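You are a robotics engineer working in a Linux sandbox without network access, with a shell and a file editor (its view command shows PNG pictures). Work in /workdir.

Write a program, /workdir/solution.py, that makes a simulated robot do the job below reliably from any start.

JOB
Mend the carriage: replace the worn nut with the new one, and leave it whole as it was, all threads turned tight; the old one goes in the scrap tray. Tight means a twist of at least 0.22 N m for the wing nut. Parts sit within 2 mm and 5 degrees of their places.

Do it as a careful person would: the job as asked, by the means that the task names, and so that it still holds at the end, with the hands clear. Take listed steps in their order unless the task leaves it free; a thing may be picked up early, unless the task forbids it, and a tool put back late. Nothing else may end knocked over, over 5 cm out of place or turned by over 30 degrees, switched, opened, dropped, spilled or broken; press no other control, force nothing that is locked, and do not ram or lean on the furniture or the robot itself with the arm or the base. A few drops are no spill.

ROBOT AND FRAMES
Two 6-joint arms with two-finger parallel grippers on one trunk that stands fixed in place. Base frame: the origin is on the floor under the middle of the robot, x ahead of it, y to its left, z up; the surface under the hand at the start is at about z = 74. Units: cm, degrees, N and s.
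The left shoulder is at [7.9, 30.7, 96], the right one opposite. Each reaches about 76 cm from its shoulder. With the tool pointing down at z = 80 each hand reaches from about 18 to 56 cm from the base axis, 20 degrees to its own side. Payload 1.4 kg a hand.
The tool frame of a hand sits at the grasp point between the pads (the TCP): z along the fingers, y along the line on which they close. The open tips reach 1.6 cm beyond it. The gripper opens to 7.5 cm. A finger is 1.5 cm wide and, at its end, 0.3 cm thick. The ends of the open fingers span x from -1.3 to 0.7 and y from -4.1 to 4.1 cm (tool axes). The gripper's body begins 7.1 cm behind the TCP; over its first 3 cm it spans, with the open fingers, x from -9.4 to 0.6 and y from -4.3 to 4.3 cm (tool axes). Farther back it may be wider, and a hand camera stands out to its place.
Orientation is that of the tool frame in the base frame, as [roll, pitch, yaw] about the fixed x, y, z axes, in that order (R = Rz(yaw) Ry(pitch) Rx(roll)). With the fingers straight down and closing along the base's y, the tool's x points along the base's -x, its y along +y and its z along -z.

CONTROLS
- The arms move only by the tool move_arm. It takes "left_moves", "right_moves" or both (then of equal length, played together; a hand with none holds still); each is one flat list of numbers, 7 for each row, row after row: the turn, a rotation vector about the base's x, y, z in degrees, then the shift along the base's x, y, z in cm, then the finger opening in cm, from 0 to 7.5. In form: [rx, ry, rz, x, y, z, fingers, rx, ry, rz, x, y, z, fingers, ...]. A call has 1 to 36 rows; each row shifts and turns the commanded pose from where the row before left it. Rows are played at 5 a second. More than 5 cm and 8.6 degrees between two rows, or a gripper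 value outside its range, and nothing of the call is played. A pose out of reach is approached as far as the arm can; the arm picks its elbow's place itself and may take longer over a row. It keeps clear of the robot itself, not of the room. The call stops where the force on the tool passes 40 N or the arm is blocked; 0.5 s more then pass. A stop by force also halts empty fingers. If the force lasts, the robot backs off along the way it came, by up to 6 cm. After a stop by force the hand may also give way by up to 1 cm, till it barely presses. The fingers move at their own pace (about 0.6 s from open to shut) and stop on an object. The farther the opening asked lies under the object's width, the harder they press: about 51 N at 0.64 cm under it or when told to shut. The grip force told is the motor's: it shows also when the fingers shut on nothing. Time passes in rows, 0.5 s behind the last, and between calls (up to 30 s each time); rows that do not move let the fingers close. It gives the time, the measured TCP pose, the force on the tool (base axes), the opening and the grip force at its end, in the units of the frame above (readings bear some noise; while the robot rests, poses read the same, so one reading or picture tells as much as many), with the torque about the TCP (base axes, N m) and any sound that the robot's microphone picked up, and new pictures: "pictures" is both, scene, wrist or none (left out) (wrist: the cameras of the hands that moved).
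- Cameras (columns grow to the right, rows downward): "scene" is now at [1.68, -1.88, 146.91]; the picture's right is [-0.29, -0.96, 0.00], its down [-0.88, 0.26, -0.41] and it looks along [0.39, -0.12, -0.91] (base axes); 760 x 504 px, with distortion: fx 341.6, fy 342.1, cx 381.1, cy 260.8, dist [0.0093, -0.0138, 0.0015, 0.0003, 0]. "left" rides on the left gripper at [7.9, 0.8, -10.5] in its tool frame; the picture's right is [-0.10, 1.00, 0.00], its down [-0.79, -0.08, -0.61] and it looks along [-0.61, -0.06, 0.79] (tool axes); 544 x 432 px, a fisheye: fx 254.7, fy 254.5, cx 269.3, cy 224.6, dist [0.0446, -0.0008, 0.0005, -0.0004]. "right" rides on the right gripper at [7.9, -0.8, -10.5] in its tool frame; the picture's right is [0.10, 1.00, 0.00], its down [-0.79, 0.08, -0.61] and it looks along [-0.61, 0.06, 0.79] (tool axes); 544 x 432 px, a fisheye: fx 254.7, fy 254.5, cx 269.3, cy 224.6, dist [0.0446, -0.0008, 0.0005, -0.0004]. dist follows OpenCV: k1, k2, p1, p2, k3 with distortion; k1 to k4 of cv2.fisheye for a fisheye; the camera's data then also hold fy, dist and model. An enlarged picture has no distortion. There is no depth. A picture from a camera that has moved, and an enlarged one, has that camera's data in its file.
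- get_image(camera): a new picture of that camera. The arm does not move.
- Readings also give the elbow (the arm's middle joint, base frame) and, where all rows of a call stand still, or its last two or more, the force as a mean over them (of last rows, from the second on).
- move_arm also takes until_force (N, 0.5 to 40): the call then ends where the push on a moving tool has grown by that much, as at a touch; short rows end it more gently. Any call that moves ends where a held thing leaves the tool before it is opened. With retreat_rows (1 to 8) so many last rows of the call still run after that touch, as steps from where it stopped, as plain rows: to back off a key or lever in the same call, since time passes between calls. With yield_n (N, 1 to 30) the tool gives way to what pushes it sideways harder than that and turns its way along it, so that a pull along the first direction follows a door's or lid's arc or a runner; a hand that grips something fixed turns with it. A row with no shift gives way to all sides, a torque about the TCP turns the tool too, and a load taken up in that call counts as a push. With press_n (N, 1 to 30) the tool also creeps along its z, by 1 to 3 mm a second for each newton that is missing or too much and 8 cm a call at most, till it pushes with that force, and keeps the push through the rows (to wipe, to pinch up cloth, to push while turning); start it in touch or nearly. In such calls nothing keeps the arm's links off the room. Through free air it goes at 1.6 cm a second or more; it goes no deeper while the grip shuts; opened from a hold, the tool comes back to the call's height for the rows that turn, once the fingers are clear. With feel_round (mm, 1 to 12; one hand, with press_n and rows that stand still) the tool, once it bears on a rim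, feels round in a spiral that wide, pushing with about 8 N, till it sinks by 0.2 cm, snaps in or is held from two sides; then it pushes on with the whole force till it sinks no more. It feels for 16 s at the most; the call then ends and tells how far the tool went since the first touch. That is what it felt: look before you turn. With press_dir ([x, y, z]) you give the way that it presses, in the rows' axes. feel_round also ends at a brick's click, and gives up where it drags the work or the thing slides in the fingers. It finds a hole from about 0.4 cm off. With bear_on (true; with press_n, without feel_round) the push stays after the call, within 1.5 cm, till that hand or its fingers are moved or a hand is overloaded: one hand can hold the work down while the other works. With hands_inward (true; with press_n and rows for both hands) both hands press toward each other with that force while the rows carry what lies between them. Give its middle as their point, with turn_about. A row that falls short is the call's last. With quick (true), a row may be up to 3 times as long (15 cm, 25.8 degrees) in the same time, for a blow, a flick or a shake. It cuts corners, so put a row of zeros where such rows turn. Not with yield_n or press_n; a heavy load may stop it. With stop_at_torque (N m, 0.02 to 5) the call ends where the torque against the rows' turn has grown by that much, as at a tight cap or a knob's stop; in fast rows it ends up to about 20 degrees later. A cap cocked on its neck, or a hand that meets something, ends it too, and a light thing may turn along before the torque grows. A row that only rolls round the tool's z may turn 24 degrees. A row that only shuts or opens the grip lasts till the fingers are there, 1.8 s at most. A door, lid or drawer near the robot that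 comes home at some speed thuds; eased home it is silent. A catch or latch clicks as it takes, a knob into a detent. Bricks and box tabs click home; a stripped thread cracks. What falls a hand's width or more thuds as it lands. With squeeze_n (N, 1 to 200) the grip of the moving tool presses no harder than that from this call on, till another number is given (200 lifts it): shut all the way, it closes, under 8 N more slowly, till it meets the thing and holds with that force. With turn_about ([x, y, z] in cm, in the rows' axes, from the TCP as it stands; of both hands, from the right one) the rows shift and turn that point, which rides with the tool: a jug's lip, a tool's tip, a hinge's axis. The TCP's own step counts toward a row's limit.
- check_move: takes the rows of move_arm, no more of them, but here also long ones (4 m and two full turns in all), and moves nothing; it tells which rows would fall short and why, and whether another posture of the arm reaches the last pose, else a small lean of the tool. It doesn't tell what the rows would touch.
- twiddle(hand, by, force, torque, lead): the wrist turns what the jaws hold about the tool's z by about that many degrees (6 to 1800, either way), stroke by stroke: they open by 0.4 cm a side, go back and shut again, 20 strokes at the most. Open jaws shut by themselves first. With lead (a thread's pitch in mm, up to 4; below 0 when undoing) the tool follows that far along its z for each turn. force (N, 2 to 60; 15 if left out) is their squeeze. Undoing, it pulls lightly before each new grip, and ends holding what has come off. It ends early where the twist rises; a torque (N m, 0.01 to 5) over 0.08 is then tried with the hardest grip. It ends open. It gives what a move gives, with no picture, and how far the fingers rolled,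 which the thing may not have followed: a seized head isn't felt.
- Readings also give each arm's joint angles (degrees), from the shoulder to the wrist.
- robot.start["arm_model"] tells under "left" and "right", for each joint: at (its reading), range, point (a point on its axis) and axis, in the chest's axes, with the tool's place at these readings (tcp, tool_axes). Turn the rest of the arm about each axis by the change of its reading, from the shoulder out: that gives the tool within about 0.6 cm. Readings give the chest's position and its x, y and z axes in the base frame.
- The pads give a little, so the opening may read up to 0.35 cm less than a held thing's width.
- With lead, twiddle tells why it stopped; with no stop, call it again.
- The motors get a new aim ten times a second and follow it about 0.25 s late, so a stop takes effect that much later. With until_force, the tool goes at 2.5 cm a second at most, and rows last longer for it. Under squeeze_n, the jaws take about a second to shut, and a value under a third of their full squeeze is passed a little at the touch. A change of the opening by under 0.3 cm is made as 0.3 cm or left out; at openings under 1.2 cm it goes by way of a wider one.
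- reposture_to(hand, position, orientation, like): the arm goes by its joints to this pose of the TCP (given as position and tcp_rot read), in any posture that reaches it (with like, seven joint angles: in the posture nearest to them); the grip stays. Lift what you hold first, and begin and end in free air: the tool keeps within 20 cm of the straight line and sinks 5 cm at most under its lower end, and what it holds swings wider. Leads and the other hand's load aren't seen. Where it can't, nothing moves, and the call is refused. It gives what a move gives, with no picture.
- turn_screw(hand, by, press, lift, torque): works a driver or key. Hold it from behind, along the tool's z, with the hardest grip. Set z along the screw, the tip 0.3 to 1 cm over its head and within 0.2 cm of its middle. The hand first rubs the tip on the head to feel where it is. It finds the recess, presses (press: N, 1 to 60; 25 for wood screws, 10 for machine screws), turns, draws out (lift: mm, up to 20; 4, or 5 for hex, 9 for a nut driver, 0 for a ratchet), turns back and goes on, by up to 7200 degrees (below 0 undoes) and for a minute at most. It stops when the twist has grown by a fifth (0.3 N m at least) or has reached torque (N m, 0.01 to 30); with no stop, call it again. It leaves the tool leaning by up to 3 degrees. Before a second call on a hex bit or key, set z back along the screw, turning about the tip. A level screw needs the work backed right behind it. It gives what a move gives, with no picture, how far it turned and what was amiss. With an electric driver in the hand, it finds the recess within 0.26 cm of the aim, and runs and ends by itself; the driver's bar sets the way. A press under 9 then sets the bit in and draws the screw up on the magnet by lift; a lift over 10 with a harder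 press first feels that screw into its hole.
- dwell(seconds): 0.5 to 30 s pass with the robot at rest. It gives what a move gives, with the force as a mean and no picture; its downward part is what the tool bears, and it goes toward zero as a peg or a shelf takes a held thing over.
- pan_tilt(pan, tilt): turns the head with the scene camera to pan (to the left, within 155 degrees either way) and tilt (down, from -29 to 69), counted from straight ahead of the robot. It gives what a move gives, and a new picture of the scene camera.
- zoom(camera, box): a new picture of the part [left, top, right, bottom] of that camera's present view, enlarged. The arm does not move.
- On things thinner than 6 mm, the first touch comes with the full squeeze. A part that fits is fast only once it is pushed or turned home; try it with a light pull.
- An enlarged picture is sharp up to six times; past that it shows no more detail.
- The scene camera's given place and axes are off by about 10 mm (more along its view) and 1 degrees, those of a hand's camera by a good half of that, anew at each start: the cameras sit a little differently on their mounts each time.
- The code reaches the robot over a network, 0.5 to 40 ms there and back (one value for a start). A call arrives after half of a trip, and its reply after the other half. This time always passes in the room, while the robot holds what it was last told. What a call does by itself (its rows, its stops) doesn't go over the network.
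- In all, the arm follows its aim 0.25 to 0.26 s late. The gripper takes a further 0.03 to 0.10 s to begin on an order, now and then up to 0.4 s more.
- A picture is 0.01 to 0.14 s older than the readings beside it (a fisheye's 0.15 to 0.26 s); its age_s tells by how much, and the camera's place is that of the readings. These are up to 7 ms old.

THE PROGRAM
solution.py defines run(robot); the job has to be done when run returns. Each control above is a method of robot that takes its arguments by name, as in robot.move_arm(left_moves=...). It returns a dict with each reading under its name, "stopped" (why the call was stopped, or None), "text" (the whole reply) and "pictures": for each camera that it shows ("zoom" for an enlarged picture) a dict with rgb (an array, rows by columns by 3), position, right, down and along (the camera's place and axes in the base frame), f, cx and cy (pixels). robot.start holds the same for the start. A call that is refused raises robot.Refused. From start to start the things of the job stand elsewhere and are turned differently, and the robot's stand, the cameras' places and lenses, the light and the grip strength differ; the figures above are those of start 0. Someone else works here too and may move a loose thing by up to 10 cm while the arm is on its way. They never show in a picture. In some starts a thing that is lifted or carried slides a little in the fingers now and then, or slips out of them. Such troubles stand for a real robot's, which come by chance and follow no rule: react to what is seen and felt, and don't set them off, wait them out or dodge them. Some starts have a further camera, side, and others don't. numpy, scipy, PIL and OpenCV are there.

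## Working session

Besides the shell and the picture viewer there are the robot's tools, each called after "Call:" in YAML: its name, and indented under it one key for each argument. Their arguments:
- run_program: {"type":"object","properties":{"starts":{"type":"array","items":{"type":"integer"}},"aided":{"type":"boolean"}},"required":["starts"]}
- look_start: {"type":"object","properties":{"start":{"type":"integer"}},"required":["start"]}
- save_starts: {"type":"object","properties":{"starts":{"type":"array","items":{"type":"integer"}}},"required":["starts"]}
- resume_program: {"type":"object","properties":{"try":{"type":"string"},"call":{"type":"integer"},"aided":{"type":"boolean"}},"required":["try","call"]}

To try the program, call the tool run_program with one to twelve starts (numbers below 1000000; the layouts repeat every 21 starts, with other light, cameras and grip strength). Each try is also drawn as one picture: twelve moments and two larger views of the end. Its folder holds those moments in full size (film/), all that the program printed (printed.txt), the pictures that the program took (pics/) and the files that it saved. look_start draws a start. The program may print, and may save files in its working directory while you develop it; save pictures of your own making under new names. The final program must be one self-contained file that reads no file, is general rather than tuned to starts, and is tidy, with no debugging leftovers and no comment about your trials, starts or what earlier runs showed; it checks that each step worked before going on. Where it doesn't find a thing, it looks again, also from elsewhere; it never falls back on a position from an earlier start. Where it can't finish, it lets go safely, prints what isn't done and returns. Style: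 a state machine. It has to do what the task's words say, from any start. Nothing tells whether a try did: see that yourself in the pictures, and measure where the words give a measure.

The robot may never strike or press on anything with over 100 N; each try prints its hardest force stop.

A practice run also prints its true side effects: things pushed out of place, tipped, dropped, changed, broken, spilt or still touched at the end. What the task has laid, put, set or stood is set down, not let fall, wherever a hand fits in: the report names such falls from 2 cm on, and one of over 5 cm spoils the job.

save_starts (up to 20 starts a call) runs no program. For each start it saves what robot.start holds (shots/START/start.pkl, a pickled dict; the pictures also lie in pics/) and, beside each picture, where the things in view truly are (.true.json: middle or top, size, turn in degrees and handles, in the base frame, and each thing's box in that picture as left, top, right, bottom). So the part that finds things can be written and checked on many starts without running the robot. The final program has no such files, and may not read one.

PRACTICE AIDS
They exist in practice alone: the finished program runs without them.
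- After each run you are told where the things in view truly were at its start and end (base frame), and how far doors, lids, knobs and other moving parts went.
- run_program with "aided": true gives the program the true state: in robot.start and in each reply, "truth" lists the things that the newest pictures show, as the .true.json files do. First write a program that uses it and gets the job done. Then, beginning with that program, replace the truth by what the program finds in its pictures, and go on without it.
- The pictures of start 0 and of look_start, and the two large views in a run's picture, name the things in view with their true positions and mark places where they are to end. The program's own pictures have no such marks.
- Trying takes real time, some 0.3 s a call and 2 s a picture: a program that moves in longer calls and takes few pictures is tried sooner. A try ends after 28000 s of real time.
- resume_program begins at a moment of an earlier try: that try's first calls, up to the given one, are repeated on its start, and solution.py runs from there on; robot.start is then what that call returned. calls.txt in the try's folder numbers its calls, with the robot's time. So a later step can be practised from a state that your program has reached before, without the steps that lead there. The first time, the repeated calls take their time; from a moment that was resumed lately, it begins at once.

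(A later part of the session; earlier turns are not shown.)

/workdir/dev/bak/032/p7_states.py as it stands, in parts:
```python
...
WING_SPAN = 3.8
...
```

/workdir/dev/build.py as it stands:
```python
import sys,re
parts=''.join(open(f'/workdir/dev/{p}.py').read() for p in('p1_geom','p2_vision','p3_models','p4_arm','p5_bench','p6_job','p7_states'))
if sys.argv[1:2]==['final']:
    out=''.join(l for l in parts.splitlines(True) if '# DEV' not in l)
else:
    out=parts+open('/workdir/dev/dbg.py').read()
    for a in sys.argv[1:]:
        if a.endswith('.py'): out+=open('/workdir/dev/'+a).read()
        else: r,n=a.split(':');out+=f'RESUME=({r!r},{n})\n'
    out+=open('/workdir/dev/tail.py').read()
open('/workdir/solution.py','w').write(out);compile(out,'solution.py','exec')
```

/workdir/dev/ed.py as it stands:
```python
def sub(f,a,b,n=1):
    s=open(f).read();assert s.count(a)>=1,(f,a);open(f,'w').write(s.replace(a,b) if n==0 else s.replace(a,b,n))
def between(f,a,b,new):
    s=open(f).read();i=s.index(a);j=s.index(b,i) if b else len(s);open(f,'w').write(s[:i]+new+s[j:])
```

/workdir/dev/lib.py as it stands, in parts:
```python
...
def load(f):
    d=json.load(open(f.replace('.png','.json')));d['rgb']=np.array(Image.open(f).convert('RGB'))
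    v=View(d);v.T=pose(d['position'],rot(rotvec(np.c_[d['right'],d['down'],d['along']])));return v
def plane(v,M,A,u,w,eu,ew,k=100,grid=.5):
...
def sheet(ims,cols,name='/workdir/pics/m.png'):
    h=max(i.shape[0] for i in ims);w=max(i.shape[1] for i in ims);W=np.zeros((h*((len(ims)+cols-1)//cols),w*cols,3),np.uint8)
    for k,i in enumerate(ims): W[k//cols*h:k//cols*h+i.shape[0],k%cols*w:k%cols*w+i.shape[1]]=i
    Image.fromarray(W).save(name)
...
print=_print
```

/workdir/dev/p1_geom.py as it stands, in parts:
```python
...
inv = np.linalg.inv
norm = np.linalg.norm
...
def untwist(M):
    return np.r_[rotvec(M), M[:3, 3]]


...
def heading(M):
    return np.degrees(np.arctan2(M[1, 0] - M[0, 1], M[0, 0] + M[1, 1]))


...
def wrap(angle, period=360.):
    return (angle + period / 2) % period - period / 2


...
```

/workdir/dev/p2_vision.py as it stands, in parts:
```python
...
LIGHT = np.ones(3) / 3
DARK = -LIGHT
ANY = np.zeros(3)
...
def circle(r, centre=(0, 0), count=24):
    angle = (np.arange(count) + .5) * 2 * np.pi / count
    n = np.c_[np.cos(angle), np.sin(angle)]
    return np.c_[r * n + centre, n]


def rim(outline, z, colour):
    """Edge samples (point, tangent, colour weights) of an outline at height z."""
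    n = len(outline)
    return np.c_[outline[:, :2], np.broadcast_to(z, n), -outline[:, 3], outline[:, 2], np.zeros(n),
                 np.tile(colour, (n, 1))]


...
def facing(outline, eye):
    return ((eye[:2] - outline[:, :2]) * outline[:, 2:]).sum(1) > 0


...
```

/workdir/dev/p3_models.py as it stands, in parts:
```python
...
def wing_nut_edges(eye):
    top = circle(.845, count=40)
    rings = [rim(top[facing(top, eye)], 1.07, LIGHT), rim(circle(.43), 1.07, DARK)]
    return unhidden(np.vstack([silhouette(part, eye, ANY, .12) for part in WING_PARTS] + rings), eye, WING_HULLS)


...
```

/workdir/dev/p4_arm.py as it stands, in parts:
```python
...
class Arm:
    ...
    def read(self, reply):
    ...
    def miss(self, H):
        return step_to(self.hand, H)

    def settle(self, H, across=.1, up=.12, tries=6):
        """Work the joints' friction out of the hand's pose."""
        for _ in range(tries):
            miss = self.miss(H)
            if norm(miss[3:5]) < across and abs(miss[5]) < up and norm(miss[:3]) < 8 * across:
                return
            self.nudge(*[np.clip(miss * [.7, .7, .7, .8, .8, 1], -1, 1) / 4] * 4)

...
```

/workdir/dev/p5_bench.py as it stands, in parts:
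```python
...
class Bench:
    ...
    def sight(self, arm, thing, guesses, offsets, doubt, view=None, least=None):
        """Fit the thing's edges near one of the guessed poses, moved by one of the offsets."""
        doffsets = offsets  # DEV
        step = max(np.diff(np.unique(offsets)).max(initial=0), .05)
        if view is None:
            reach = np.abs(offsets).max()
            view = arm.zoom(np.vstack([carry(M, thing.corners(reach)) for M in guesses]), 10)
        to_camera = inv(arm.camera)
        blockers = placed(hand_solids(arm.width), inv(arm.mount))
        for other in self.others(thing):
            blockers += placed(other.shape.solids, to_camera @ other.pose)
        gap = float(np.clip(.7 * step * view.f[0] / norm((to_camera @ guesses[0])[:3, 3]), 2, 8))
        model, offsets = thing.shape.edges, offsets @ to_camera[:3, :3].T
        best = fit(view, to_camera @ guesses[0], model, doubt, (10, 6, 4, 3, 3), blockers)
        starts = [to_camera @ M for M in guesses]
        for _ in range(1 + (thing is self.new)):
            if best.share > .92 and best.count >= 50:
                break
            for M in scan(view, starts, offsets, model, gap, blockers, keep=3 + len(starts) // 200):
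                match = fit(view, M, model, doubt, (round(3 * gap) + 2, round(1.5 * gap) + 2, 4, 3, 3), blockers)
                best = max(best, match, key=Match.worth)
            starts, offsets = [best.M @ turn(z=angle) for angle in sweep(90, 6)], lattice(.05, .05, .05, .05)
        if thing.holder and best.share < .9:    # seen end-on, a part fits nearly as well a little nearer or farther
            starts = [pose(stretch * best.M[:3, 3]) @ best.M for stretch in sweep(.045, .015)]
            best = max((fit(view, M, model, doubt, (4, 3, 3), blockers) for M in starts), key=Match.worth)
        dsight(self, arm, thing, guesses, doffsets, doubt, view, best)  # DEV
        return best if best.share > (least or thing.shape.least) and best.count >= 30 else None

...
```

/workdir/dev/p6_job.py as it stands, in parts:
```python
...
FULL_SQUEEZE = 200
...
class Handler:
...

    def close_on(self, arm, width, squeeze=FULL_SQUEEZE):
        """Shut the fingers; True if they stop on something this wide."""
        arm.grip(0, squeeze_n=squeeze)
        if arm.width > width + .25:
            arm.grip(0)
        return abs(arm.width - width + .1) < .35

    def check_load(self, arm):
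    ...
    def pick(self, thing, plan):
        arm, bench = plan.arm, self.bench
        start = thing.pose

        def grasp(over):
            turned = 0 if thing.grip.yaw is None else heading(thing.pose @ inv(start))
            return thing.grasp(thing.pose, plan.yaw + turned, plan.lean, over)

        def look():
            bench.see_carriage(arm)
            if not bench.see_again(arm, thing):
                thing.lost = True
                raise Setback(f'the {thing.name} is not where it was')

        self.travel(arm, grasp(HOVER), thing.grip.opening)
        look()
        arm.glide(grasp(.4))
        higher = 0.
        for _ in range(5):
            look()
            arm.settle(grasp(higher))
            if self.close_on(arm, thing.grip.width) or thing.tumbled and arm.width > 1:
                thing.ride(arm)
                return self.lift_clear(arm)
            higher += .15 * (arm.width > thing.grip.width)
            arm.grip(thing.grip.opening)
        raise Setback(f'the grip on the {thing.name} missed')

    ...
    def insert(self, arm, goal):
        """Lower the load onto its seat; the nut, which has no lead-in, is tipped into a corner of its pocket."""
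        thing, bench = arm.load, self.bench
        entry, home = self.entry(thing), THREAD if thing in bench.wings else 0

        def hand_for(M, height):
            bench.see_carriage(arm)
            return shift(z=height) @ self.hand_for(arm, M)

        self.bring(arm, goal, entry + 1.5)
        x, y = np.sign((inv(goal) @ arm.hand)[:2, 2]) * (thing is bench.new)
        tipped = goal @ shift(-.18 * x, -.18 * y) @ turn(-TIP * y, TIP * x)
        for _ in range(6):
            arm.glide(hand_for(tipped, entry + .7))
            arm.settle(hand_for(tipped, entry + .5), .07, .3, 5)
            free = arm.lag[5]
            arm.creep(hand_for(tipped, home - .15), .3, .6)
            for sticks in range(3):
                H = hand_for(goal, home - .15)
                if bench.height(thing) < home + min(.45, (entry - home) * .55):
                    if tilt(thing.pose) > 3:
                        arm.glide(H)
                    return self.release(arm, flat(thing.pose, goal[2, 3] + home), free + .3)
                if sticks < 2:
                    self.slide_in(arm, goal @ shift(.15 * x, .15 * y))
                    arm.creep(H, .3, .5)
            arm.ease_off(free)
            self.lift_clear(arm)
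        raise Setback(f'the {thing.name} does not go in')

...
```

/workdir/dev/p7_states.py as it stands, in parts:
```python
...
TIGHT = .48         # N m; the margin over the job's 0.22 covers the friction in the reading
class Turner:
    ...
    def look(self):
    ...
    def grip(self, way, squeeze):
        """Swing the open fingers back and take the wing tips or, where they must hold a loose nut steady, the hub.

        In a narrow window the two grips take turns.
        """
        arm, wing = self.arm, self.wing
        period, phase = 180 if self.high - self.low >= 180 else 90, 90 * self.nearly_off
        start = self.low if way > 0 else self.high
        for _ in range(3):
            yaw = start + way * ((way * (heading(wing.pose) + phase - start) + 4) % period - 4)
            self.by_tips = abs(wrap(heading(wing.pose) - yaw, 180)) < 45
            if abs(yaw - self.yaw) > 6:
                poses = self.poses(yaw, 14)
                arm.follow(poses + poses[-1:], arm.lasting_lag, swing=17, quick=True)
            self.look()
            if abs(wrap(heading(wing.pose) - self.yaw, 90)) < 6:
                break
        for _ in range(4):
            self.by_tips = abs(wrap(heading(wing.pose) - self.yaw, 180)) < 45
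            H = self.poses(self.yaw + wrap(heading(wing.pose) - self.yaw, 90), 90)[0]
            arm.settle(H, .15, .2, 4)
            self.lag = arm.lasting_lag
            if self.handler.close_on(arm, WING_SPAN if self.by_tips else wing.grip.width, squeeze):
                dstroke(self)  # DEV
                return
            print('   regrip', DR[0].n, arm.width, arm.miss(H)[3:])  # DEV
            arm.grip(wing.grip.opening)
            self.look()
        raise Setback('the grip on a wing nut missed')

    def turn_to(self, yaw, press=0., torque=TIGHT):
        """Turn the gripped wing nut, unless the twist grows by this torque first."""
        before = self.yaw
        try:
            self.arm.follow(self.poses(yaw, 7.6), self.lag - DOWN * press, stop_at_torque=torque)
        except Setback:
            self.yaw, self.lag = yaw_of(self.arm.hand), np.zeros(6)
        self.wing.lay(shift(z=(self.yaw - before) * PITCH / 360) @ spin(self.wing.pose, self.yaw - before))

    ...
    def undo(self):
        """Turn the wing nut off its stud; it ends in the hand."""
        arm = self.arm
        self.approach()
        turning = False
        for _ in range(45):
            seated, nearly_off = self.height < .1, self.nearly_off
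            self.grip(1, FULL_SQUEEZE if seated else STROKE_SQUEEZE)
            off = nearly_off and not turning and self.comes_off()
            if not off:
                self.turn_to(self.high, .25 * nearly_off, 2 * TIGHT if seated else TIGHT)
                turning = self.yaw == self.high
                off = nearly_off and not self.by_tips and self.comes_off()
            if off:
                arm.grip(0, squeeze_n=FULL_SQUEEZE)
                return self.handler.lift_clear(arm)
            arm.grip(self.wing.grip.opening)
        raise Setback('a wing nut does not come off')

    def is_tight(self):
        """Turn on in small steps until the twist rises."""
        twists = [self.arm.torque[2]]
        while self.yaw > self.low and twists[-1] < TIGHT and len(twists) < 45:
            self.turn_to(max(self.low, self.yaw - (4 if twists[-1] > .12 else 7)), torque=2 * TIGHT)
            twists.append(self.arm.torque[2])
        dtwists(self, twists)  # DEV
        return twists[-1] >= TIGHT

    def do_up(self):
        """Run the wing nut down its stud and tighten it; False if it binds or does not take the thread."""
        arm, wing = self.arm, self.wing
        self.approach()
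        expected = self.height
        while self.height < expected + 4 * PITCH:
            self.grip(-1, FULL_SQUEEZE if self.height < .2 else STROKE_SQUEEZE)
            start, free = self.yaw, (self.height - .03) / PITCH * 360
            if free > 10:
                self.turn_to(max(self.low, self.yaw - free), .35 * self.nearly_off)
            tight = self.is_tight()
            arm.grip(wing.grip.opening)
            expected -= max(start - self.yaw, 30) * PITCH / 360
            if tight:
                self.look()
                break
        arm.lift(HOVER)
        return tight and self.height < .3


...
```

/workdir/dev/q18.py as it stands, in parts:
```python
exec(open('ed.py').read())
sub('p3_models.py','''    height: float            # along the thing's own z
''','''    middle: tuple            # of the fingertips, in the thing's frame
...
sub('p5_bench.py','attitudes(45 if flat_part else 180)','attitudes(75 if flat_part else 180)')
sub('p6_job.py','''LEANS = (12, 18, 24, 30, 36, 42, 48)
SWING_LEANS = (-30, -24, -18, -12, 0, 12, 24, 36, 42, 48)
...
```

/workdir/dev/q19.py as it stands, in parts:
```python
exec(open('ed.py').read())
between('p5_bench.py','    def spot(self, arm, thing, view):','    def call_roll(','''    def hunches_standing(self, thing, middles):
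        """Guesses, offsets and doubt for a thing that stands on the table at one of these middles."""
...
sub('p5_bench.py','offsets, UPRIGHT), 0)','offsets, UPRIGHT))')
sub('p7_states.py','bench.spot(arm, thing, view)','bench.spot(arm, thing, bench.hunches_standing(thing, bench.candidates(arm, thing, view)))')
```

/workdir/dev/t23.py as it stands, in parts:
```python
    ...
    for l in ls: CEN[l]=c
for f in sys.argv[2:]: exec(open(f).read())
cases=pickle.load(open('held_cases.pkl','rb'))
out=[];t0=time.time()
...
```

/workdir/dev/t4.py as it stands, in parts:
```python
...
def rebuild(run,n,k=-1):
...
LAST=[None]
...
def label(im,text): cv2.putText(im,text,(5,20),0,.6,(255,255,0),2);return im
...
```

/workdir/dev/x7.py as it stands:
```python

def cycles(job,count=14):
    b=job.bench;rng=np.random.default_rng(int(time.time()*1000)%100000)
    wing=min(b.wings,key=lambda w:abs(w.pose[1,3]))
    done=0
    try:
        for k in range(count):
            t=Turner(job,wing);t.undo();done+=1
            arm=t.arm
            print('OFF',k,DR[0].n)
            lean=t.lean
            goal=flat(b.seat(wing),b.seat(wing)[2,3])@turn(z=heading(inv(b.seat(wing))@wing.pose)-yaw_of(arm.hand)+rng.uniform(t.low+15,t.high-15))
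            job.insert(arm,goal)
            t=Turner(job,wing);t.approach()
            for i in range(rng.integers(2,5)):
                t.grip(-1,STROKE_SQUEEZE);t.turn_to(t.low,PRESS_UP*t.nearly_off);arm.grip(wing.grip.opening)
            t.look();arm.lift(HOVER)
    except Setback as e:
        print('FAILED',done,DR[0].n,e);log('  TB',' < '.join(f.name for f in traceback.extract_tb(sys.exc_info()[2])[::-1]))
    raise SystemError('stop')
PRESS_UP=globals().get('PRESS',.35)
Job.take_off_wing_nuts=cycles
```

View /workdir/pics/m.png

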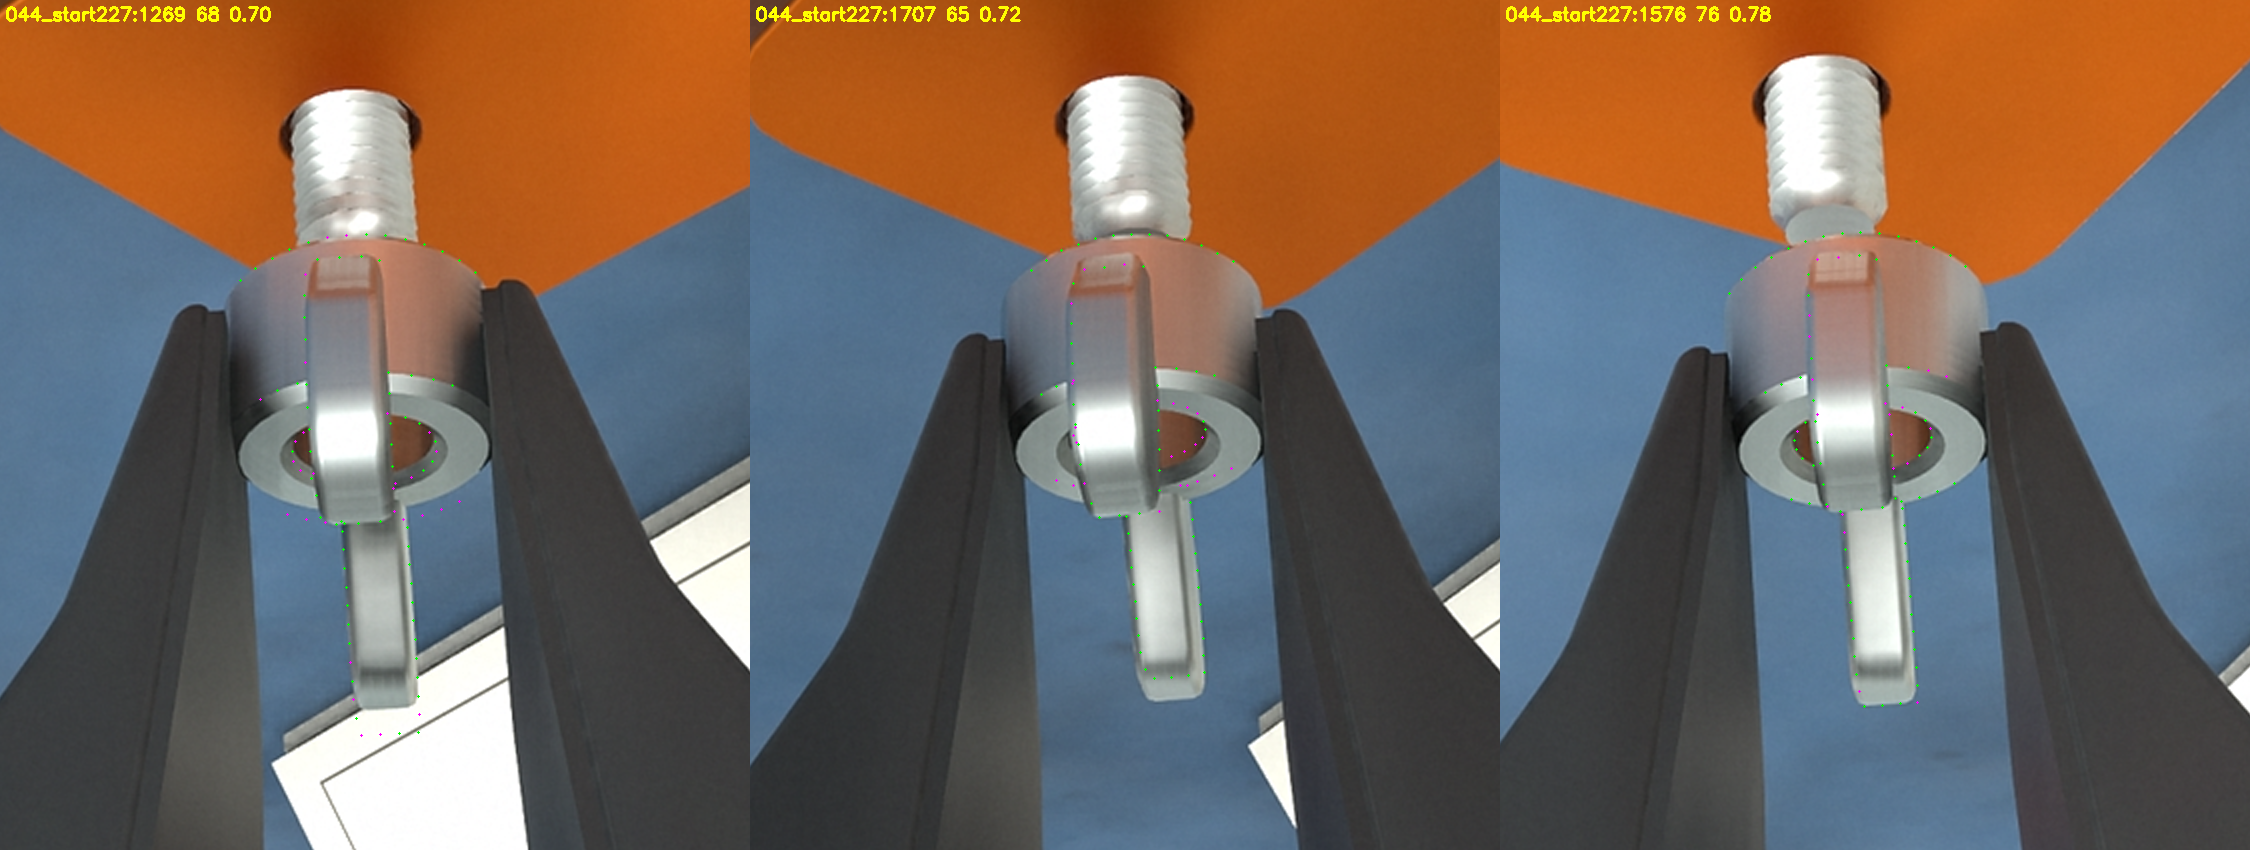

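```bash
cd /workdir/dev && cat > t25.py <<'EOF'
# radial profile of the hub's top face in good held fits
src=open('t23.py').read().split("cases=pickle")[0].replace("for f in sys.argv[2:]: exec(open(f).read())","");exec(src)
ims=[]
for arg in sys.argv[1:]:
    run,n=arg.split(':');b,a,t,s,v,log=rebuild(run,int(n))
    ims.append(label(plane(v,s['M'],(0,0,1.15),(1,0,0),(0,1,0),(-1.1,1.1),(-1.1,1.1),k=200,grid=.25),arg[4:]))
sheet(ims,4)
EOF
grep -H "wing nut.* 0\.[89][0-9] .*held" ../runs/043_start*/detail.txt | awk -F'[][]' '{split($1,a,"/"); if(!(a[3] in s)){s[a[3]]=1; printf "%s:%s ",a[3],$2}}' > /tmp/l.txt; cat /tmp/l.txt; python3 t25.py $(cat /tmp/l.txt)
```

```text
043_start195:175 043_start210:154 043_start212:160 043_start214:171 043_start215:160 043_start217:552 043_start219:174 043_start221:254 043_start223:296 043_start225:404 043_start229:152 
```

View /workdir/pics/m.png

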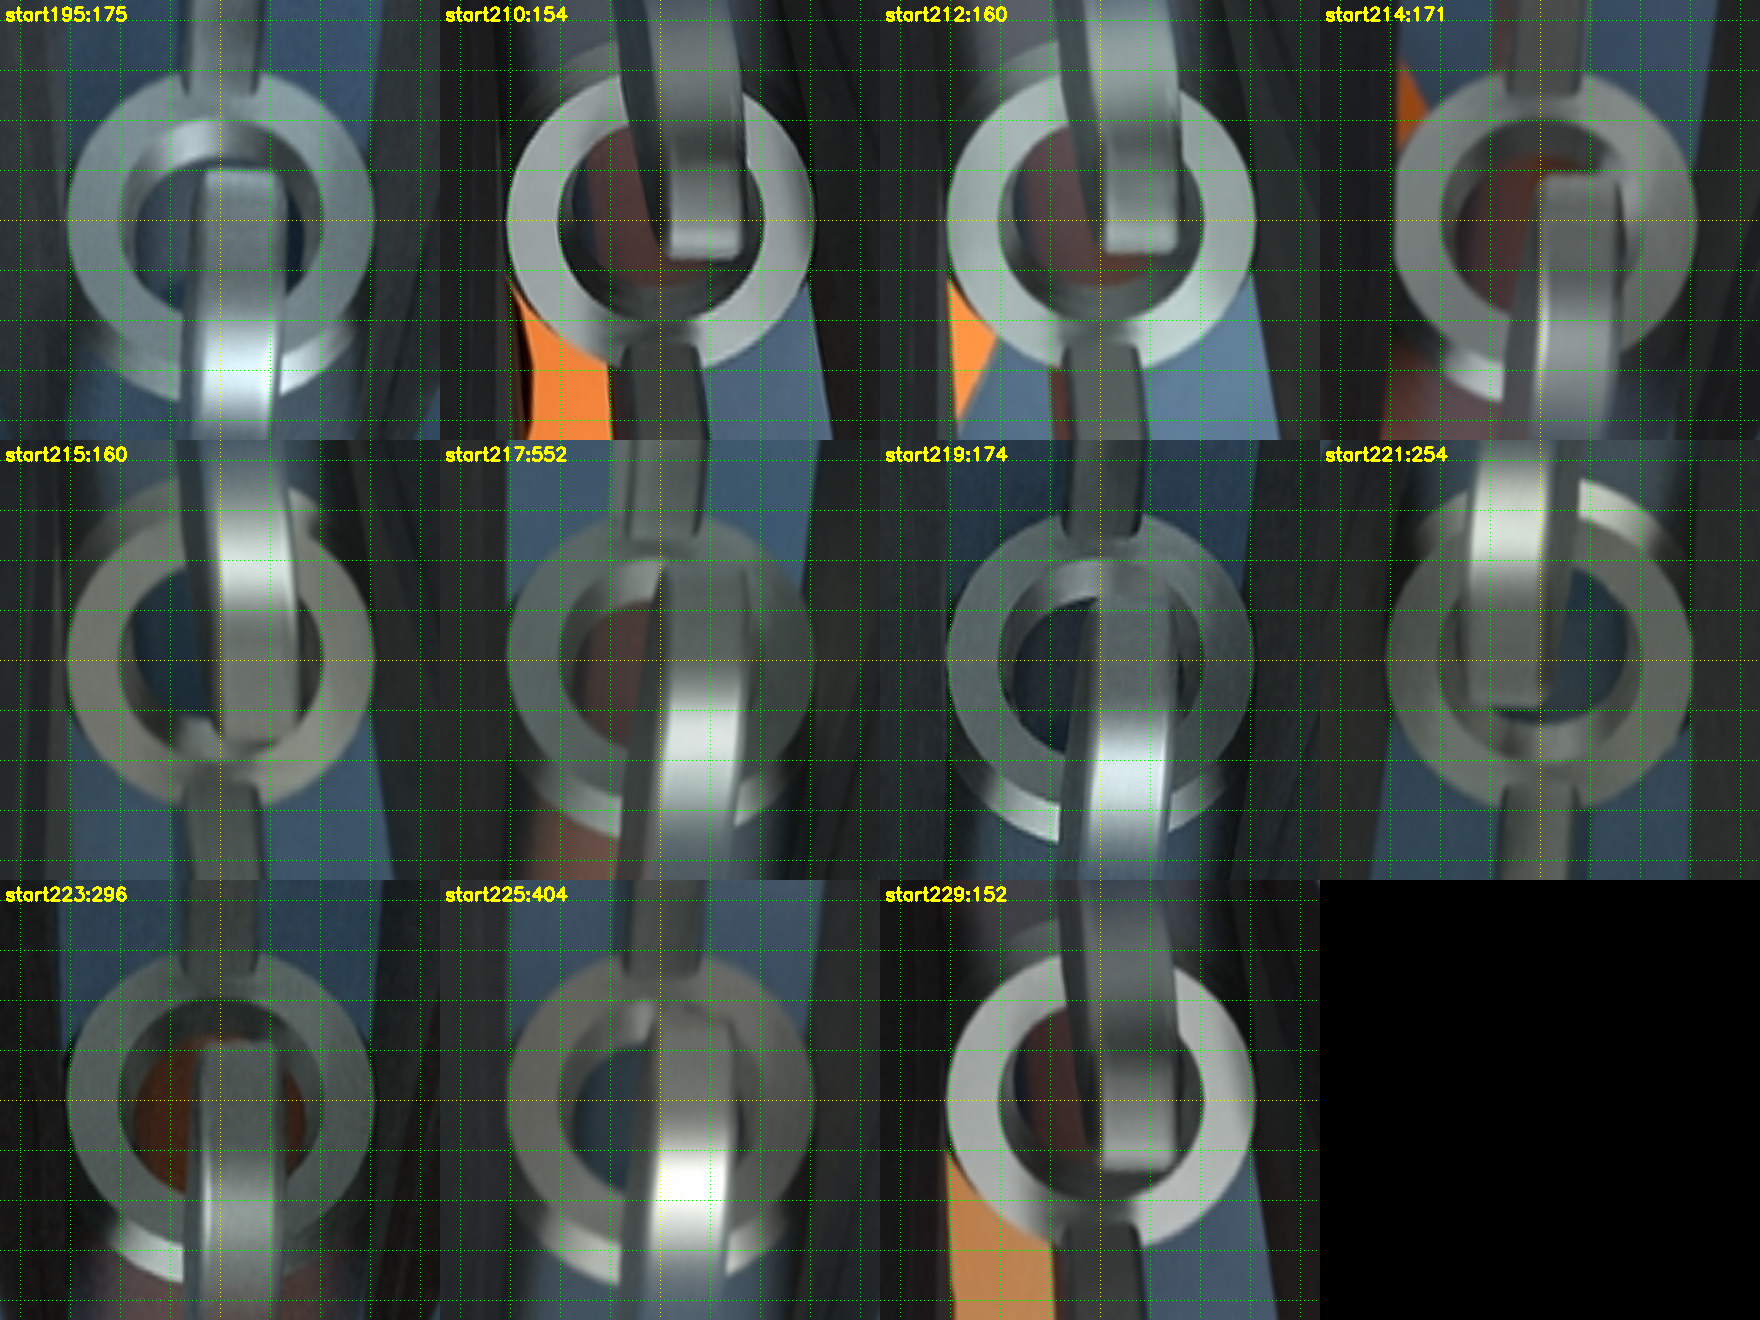

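```bash
cd /workdir/dev && python3 - <<'EOF'
exec(open('ed.py').read())
sub('p3_models.py','''    top = circle(.845, count=40)
    rings = [rim(top[facing(top, eye)], 1.07, LIGHT), rim(circle(.43), 1.07, DARK)]
''','''    side, top, bore = circle(.845, count=40), circle(.765, count=40), circle(.43)
    rings = [rim(side[facing(side, eye)], 1.07, LIGHT), rim(top[facing(top, eye)], 1.15, ANY),
             rim(circle(.515, count=40), 1.15, ANY), rim(bore[~facing(bore, eye)], 1.07, DARK)]
''')
EOF
python3 t23.py redo; cat > nopolish.py <<'EOF'
exec(open('p5_bench.py').read().replace('if thing.holder and best.share < .9:','if False:'))
EOF
python3 t23.py redo nopolish.py
```

```text
time 0.38224706755744087
mean [ 0.85  0.03  0.02  0.01 -0.14] std [0.04 0.05 0.03 0.04 0.61] max [0.94 0.18 0.09 0.1  1.29]
043_start221 940 [ 0.86  0.18 -0.02  0.05 -0.58]
043_start214 766 [ 0.76  0.16 -0.   -0.03  0.14]
043_start217 776 [ 0.8   0.14 -0.01 -0.09 -0.42]
043_start225 915 [ 0.83  0.15 -0.05  0.02 -0.04]
043_start221 944 [ 0.85  0.14  0.03  0.05 -0.36]
043_start221 948 [ 0.87  0.14 -0.   -0.02 -0.31]
043_start225 904 [ 0.83  0.13  0.02  0.01 -0.18]
043_start221 958 [ 0.88  0.11 -0.02  0.06  0.3 ]
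043_start225 908 [ 0.86  0.1  -0.04 -0.08 -0.7 ]
043_start221 677 [ 0.82  0.11 -0.06 -0.06 -0.23]
043_start214 762 [ 0.8   0.12  0.03  0.01 -0.08]
043_start217 778 [ 0.8   0.1  -0.01 -0.06 -0.09]
time 0.2637305037180583
mean [ 0.83  0.03  0.02  0.01 -0.16] std [0.05 0.05 0.03 0.04 0.62] max [0.94 0.18 0.09 0.11 1.52]
043_start221 940 [ 0.85  0.18 -0.02  0.05 -0.58]
043_start214 766 [ 0.74  0.17 -0.   -0.03 -0.02]
043_start217 778 [ 0.79  0.13 -0.01 -0.08 -0.29]
043_start225 915 [ 0.83  0.15 -0.05  0.02 -0.04]
043_start217 776 [ 0.79  0.12 -0.01 -0.08 -0.36]
043_start221 948 [ 0.87  0.14 -0.   -0.02 -0.32]
044_start225 255 [ 0.83  0.09 -0.01 -0.1  -0.68]
043_start225 904 [ 0.79  0.13  0.02  0.   -0.01]
043_start221 944 [ 0.81  0.11  0.03  0.07 -0.43]
043_start221 958 [ 0.88  0.11 -0.02  0.06  0.31]
043_start214 770 [ 0.77  0.12  0.02  0.01 -0.14]
044_start227 374 [ 0.9   0.12 -0.01  0.01 -0.82]
```

```bash
cd /workdir/dev && cat > t26.py <<'EOF'
# all resting wing sightings: logged against redone
src=open('t4.py').read().split("if __name__")[0];exec(src)
import pickle,glob,sys,time
runs=sorted(os.path.basename(p) for pat in sys.argv[1:] for p in glob.glob('/workdir/runs/'+pat))
out=[]
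for run in runs:
    S=pickle.load(open(f'/workdir/runs/{run}/sights.pkl','rb'))
    ns=sorted({s['n'] for s in S if s['thing']>=5 and not s['held']})
    for n in ns[::2]:
        b,a,t,s,v,log=rebuild(run,n)
        if s['thing']<5 or len(s['guesses'])>40: continue
        b.sight(a,t,s['guesses'],s['offsets'],s['doubt'],v);m=LAST[0]
        d=untwist(inv(s['M'])@m.M);d[2]=wrap(heading(inv(s['M'])@m.M),180);d[:2]=0
        out.append((run,n,s['share'],m.share,*d[2:]))
E=np.array([o[2:] for o in out]);print(len(E));print('mean',E.mean(0),'std',E.std(0),'min',E.min(0),'max',E.max(0))
for o in sorted(out,key=lambda o:o[3])[:14]: print(o[0],o[1],np.array(o[2:]))
print()
for o in sorted(out,key=lambda o:-norm(o[5:]))[:8]: print(o[0],o[1],np.array(o[2:]))
EOF
timeout 570 python3 t26.py '043_start*'
```

```text
456
mean [ 0.86  0.84 -0.8   0.02 -0.    0.  ] std [0.18 0.18 8.6  0.49 0.34 0.05] min [  0.     0.   -89.3   -1.14  -3.64  -0.31] max [ 0.99  0.98 60.38 10.06  3.06  0.48]
043_start227 321 [  0.11   0.   -10.21  -1.14   0.05   0.14]
043_start227 357 [0. 0. 0. 0. 0. 0.]
043_start227 558 [ 0.09  0.08 10.84  0.33  1.6   0.09]
043_start227 499 [0.12 0.09 0.   0.   0.   0.  ]
043_start227 465 [ 0.    0.11 60.38  0.44  0.93 -0.31]
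043_start227 475 [  0.19   0.12 -22.67   1.22   0.13   0.11]
043_start227 333 [ 0.16  0.13 -7.97 -0.32  2.    0.01]
043_start227 348 [ 0.13  0.13  0.   -0.    0.    0.  ]
043_start227 297 [ 0.17  0.14 -0.28  0.05 -0.03  0.05]
043_start227 277 [ 0.13  0.14  2.82  0.1  -0.01 -0.17]
043_start227 402 [ 0.21  0.16 38.93 -0.04 -0.32  0.01]
043_start227 283 [ 0.2   0.17 25.93 -0.25 -0.04  0.15]
043_start227 264 [ 0.2   0.19 16.01  0.34  0.18 -0.11]
043_start227 396 [ 0.19  0.2   1.6   0.01 -0.1  -0.05]

043_start227 544 [  0.45   0.49 -36.78  10.06  -3.64   0.16]
043_start227 287 [  0.45   0.29 -24.45   0.07   3.06   0.17]
043_start227 406 [ 0.47  0.29 -9.98 -0.46  2.64  0.48]
043_start227 293 [  0.41   0.5  -18.31  -1.12  -2.46  -0.12]
043_start227 455 [ 0.21  0.28  2.19  0.05 -2.22  0.02]
043_start227 333 [ 0.16  0.13 -7.97 -0.32  2.    0.01]
043_start227 558 [ 0.09  0.08 10.84  0.33  1.6   0.09]
043_start227 523 [ 0.48  0.55 30.41  0.15 -1.24  0.06]
```

```bash
cd /workdir/dev && sed -i "s/if s\['thing'\]<5 or len(s\['guesses'\])>40: continue/if s['thing']<5 or len(s['guesses'])>40 or s['share']<.6: continue/" t26.py && timeout 570 python3 t26.py '043_start*'
```

```text
416
mean [ 0.91  0.89 -0.04  0.   -0.   -0.  ] std [0.05 0.05 0.38 0.02 0.03 0.01] min [ 0.68  0.56 -5.69 -0.26 -0.36 -0.05] max [0.99 0.98 1.81 0.16 0.43 0.06]
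043_start227 420 [ 0.68  0.56 -5.69 -0.26 -0.36  0.05]
043_start227 533 [0.68 0.67 1.05 0.16 0.43 0.06]
043_start221 982 [ 0.68  0.71  1.81 -0.    0.03  0.02]
043_start217 865 [ 0.93  0.77 -0.19  0.01 -0.01 -0.04]
043_start221 409 [ 0.77  0.78 -2.09 -0.01 -0.01  0.02]
043_start214 875 [ 0.92  0.79  0.31  0.02 -0.   -0.05]
043_start214 744 [ 0.77  0.79 -0.5  -0.01 -0.02  0.04]
043_start217 171 [ 0.79  0.79 -0.03  0.    0.    0.  ]
043_start195 595 [ 0.81  0.79  0.06 -0.   -0.01  0.02]
043_start221 923 [ 0.82  0.79  0.05 -0.   -0.01  0.03]
043_start217 583 [ 0.86  0.8  -0.02  0.    0.    0.  ]
043_start217 884 [ 0.91  0.8  -1.44  0.02 -0.01 -0.04]
043_start215 1108 [ 0.8   0.8  -0.08 -0.   -0.01  0.02]
043_start225 890 [ 0.83  0.81 -0.4  -0.   -0.01  0.01]

043_start227 533 [0.68 0.67 1.05 0.16 0.43 0.06]
043_start227 420 [ 0.68  0.56 -5.69 -0.26 -0.36  0.05]
043_start221 1082 [ 0.89  0.9   0.31  0.03  0.01 -0.05]
043_start214 875 [ 0.92  0.79  0.31  0.02 -0.   -0.05]
043_start217 756 [ 0.8   0.84 -0.04 -0.01 -0.03  0.05]
043_start219 868 [ 0.93  0.81 -0.3   0.03 -0.   -0.05]
043_start221 1104 [ 0.87  0.86  0.1   0.03  0.   -0.04]
043_start214 744 [ 0.77  0.79 -0.5  -0.01 -0.02  0.04]
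```

```bash
cd /workdir/dev && cat > t27.py <<'EOF'
import pickle,glob,sys,numpy as np
np.set_printoptions(precision=2,suppress=True,linewidth=200)
D={}
for f in [p for pat in sys.argv[1:] for p in sorted(glob.glob('/workdir/runs/'+pat+'/log.pkl'))]:
    log=pickle.load(open(f,'rb'))
    for i,(n,kw,r) in enumerate(log):
        if n=='move_arm' and 'squeeze_n' in kw:
            s='right' if 'right_moves' in kw else 'left';p=log[i-1][2]
            if p[s+'_grip_width']-r[s+'_grip_width']>.8:
                D.setdefault(round(r[s+'_grip_width']),[]).append((r[s+'_position'][2]-p[s+'_position'][2],f.split('/')[-2],i))
for k,v in sorted(D.items()):
    z=np.array([x[0] for x in v]);print(k,len(z),np.percentile(z,[0,1,5,25,50,75,95,99,100]),sorted(v)[-3:])
EOF
python3 t27.py '043_*' '044_*' '032_*'; grep -h regrip ../runs/04[34]_*/printed.txt ../runs/032_*/printed.txt
```

```text
   regrip 314 0.0 [-0.1  -0.04 -0.85]
   regrip 797 0.29 [-0.12  0.08 -0.78]Traceback (most recent call last):
  File "/workdir/dev/t27.py", line 9, in <module>
    if p[s+'_grip_width']-r[s+'_grip_width']>.8:
       ~^^^^^^^^^^^^^^^^^
KeyError: 'left_grip_width'
```

```bash
cd /workdir/dev && sed -i "s/;p=log\[i-1\]\[2\]/;p=next(x[2] for x in log[i-1::-1] if s+'_grip_width' in x[2])/" t27.py && python3 t27.py '043_*' '044_*' '032_*'
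```

```text
0 2 [0.61 0.61 0.62 0.67 0.73 0.78 0.83 0.84 0.84] [(0.6099999999999994, '032_start189', 797), (0.8400000000000034, '044_start227', 314)]
2 661 [-0.49 -0.37 -0.29 -0.13 -0.01  0.17  0.37  0.48  0.62] [(0.5300000000000011, '044_start225', 330), (0.5600000000000023, '044_start221', 748), (0.6199999999999903, '032_start198', 625)]
3 20 [-0.17 -0.16 -0.11 -0.07 -0.01  0.04  0.09  0.11  0.11] [(0.0899999999999892, '032_start193', 388), (0.09000000000000341, '032_start191', 397), (0.10999999999999943, '043_start214', 413)]
4 1098 [-0.52 -0.37 -0.27 -0.1  -0.02  0.04  0.21  0.36  0.54] [(0.4100000000000108, '044_start227', 1176), (0.519999999999996, '044_start227', 1527), (0.539999999999992, '032_start206', 810)]
5 49 [-0.13 -0.11 -0.05 -0.02  0.    0.01  0.05  0.09  0.11] [(0.04999999999999716, '043_start195', 545), (0.060000000000002274, '032_start206', 417), (0.10999999999999943, '043_start215', 326)]
6 4 [-0.08 -0.08 -0.08 -0.07 -0.04 -0.02 -0.01 -0.01 -0.01] [(-0.06999999999999318, '043_start223', 335), (-0.01999999999999602, '032_start200', 424), (-0.010000000000005116, '043_start225', 428)]
```

```bash
cd /workdir/dev && python3 - <<'EOF'
exec(open('ed.py').read())
sub('p6_job.py','''    def close_on(self, arm, width, squeeze=FULL_SQUEEZE):
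        """Shut the fingers; True if they stop on something this wide."""
        arm.grip(0, squeeze_n=squeeze)
        if arm.width > width + .25:
            arm.grip(0)
        return abs(arm.width - width + .1) < .35
''','''    def close_on(self, arm, H, width, squeeze=FULL_SQUEEZE):
        """Shut the fingers; True if they stop on something this wide, and the hand has not crept up from H."""
        arm.grip(0, squeeze_n=squeeze)
        if arm.width > width + .25:
            arm.grip(0)
        return abs(arm.width - width + .1) < .35 and arm.miss(H)[5] > -.33
''')
sub('p6_job.py','''        for _ in range(5):
            look()
            arm.settle(grasp(higher))
            if self.close_on(arm, thing.grip.width) or''','''        for _ in range(6):
            look()
            arm.settle(grasp(higher))
            if self.close_on(arm, grasp(higher), thing.grip.width) or''')
sub('p7_states.py','''        for _ in range(4):
            self.by_tips =''','''        for _ in range(6):
            self.by_tips =''')
sub('p7_states.py','close_on(arm, WING_SPAN','close_on(arm, H, WING_SPAN')
sub('p7_states.py','''    def turn_to(self, yaw, press=0., torque=TIGHT):
        """Turn the gripped wing nut, unless the twist grows by this torque first."""
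        before = self.yaw
''','''    def turn_to(self, yaw, torque=TIGHT):
        """Turn the gripped wing nut, unless the twist grows by this torque first; a loose one is pressed down."""
        before, press = self.yaw, self.nearly_off * (1.1 if self.by_tips else .3)
''')
sub('p7_states.py','self.turn_to(self.high, .25 * nearly_off, 2 * TIGHT if seated else TIGHT)','self.turn_to(self.high, 2 * TIGHT if seated else TIGHT)')
sub('p7_states.py','self.turn_to(max(self.low, self.yaw - free), .35 * self.nearly_off)','self.turn_to(max(self.low, self.yaw - free))')
sub('p7_states.py','(4 if twists[-1] > .12 else 7)), torque=2 * TIGHT)','(4 if twists[-1] > .12 else 7)), 2 * TIGHT)')
sub('x7.py','t.turn_to(t.low,PRESS_UP*t.nearly_off)','t.turn_to(t.low)')
EOF
grep -n "nearly_off" p7_states.py; python3 build.py x7.py
```

```text
33:    def nearly_off(self):
66:        period, phase = 180 if self.high - self.low >= 180 else 90, 90 * self.nearly_off
92:        before, press = self.yaw, self.nearly_off * (1.1 if self.by_tips else .3)
119:            seated, nearly_off = self.height < .1, self.nearly_off
121:            off = nearly_off and not turning and self.comes_off()
125:                off = nearly_off and not self.by_tips and self.comes_off()
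```

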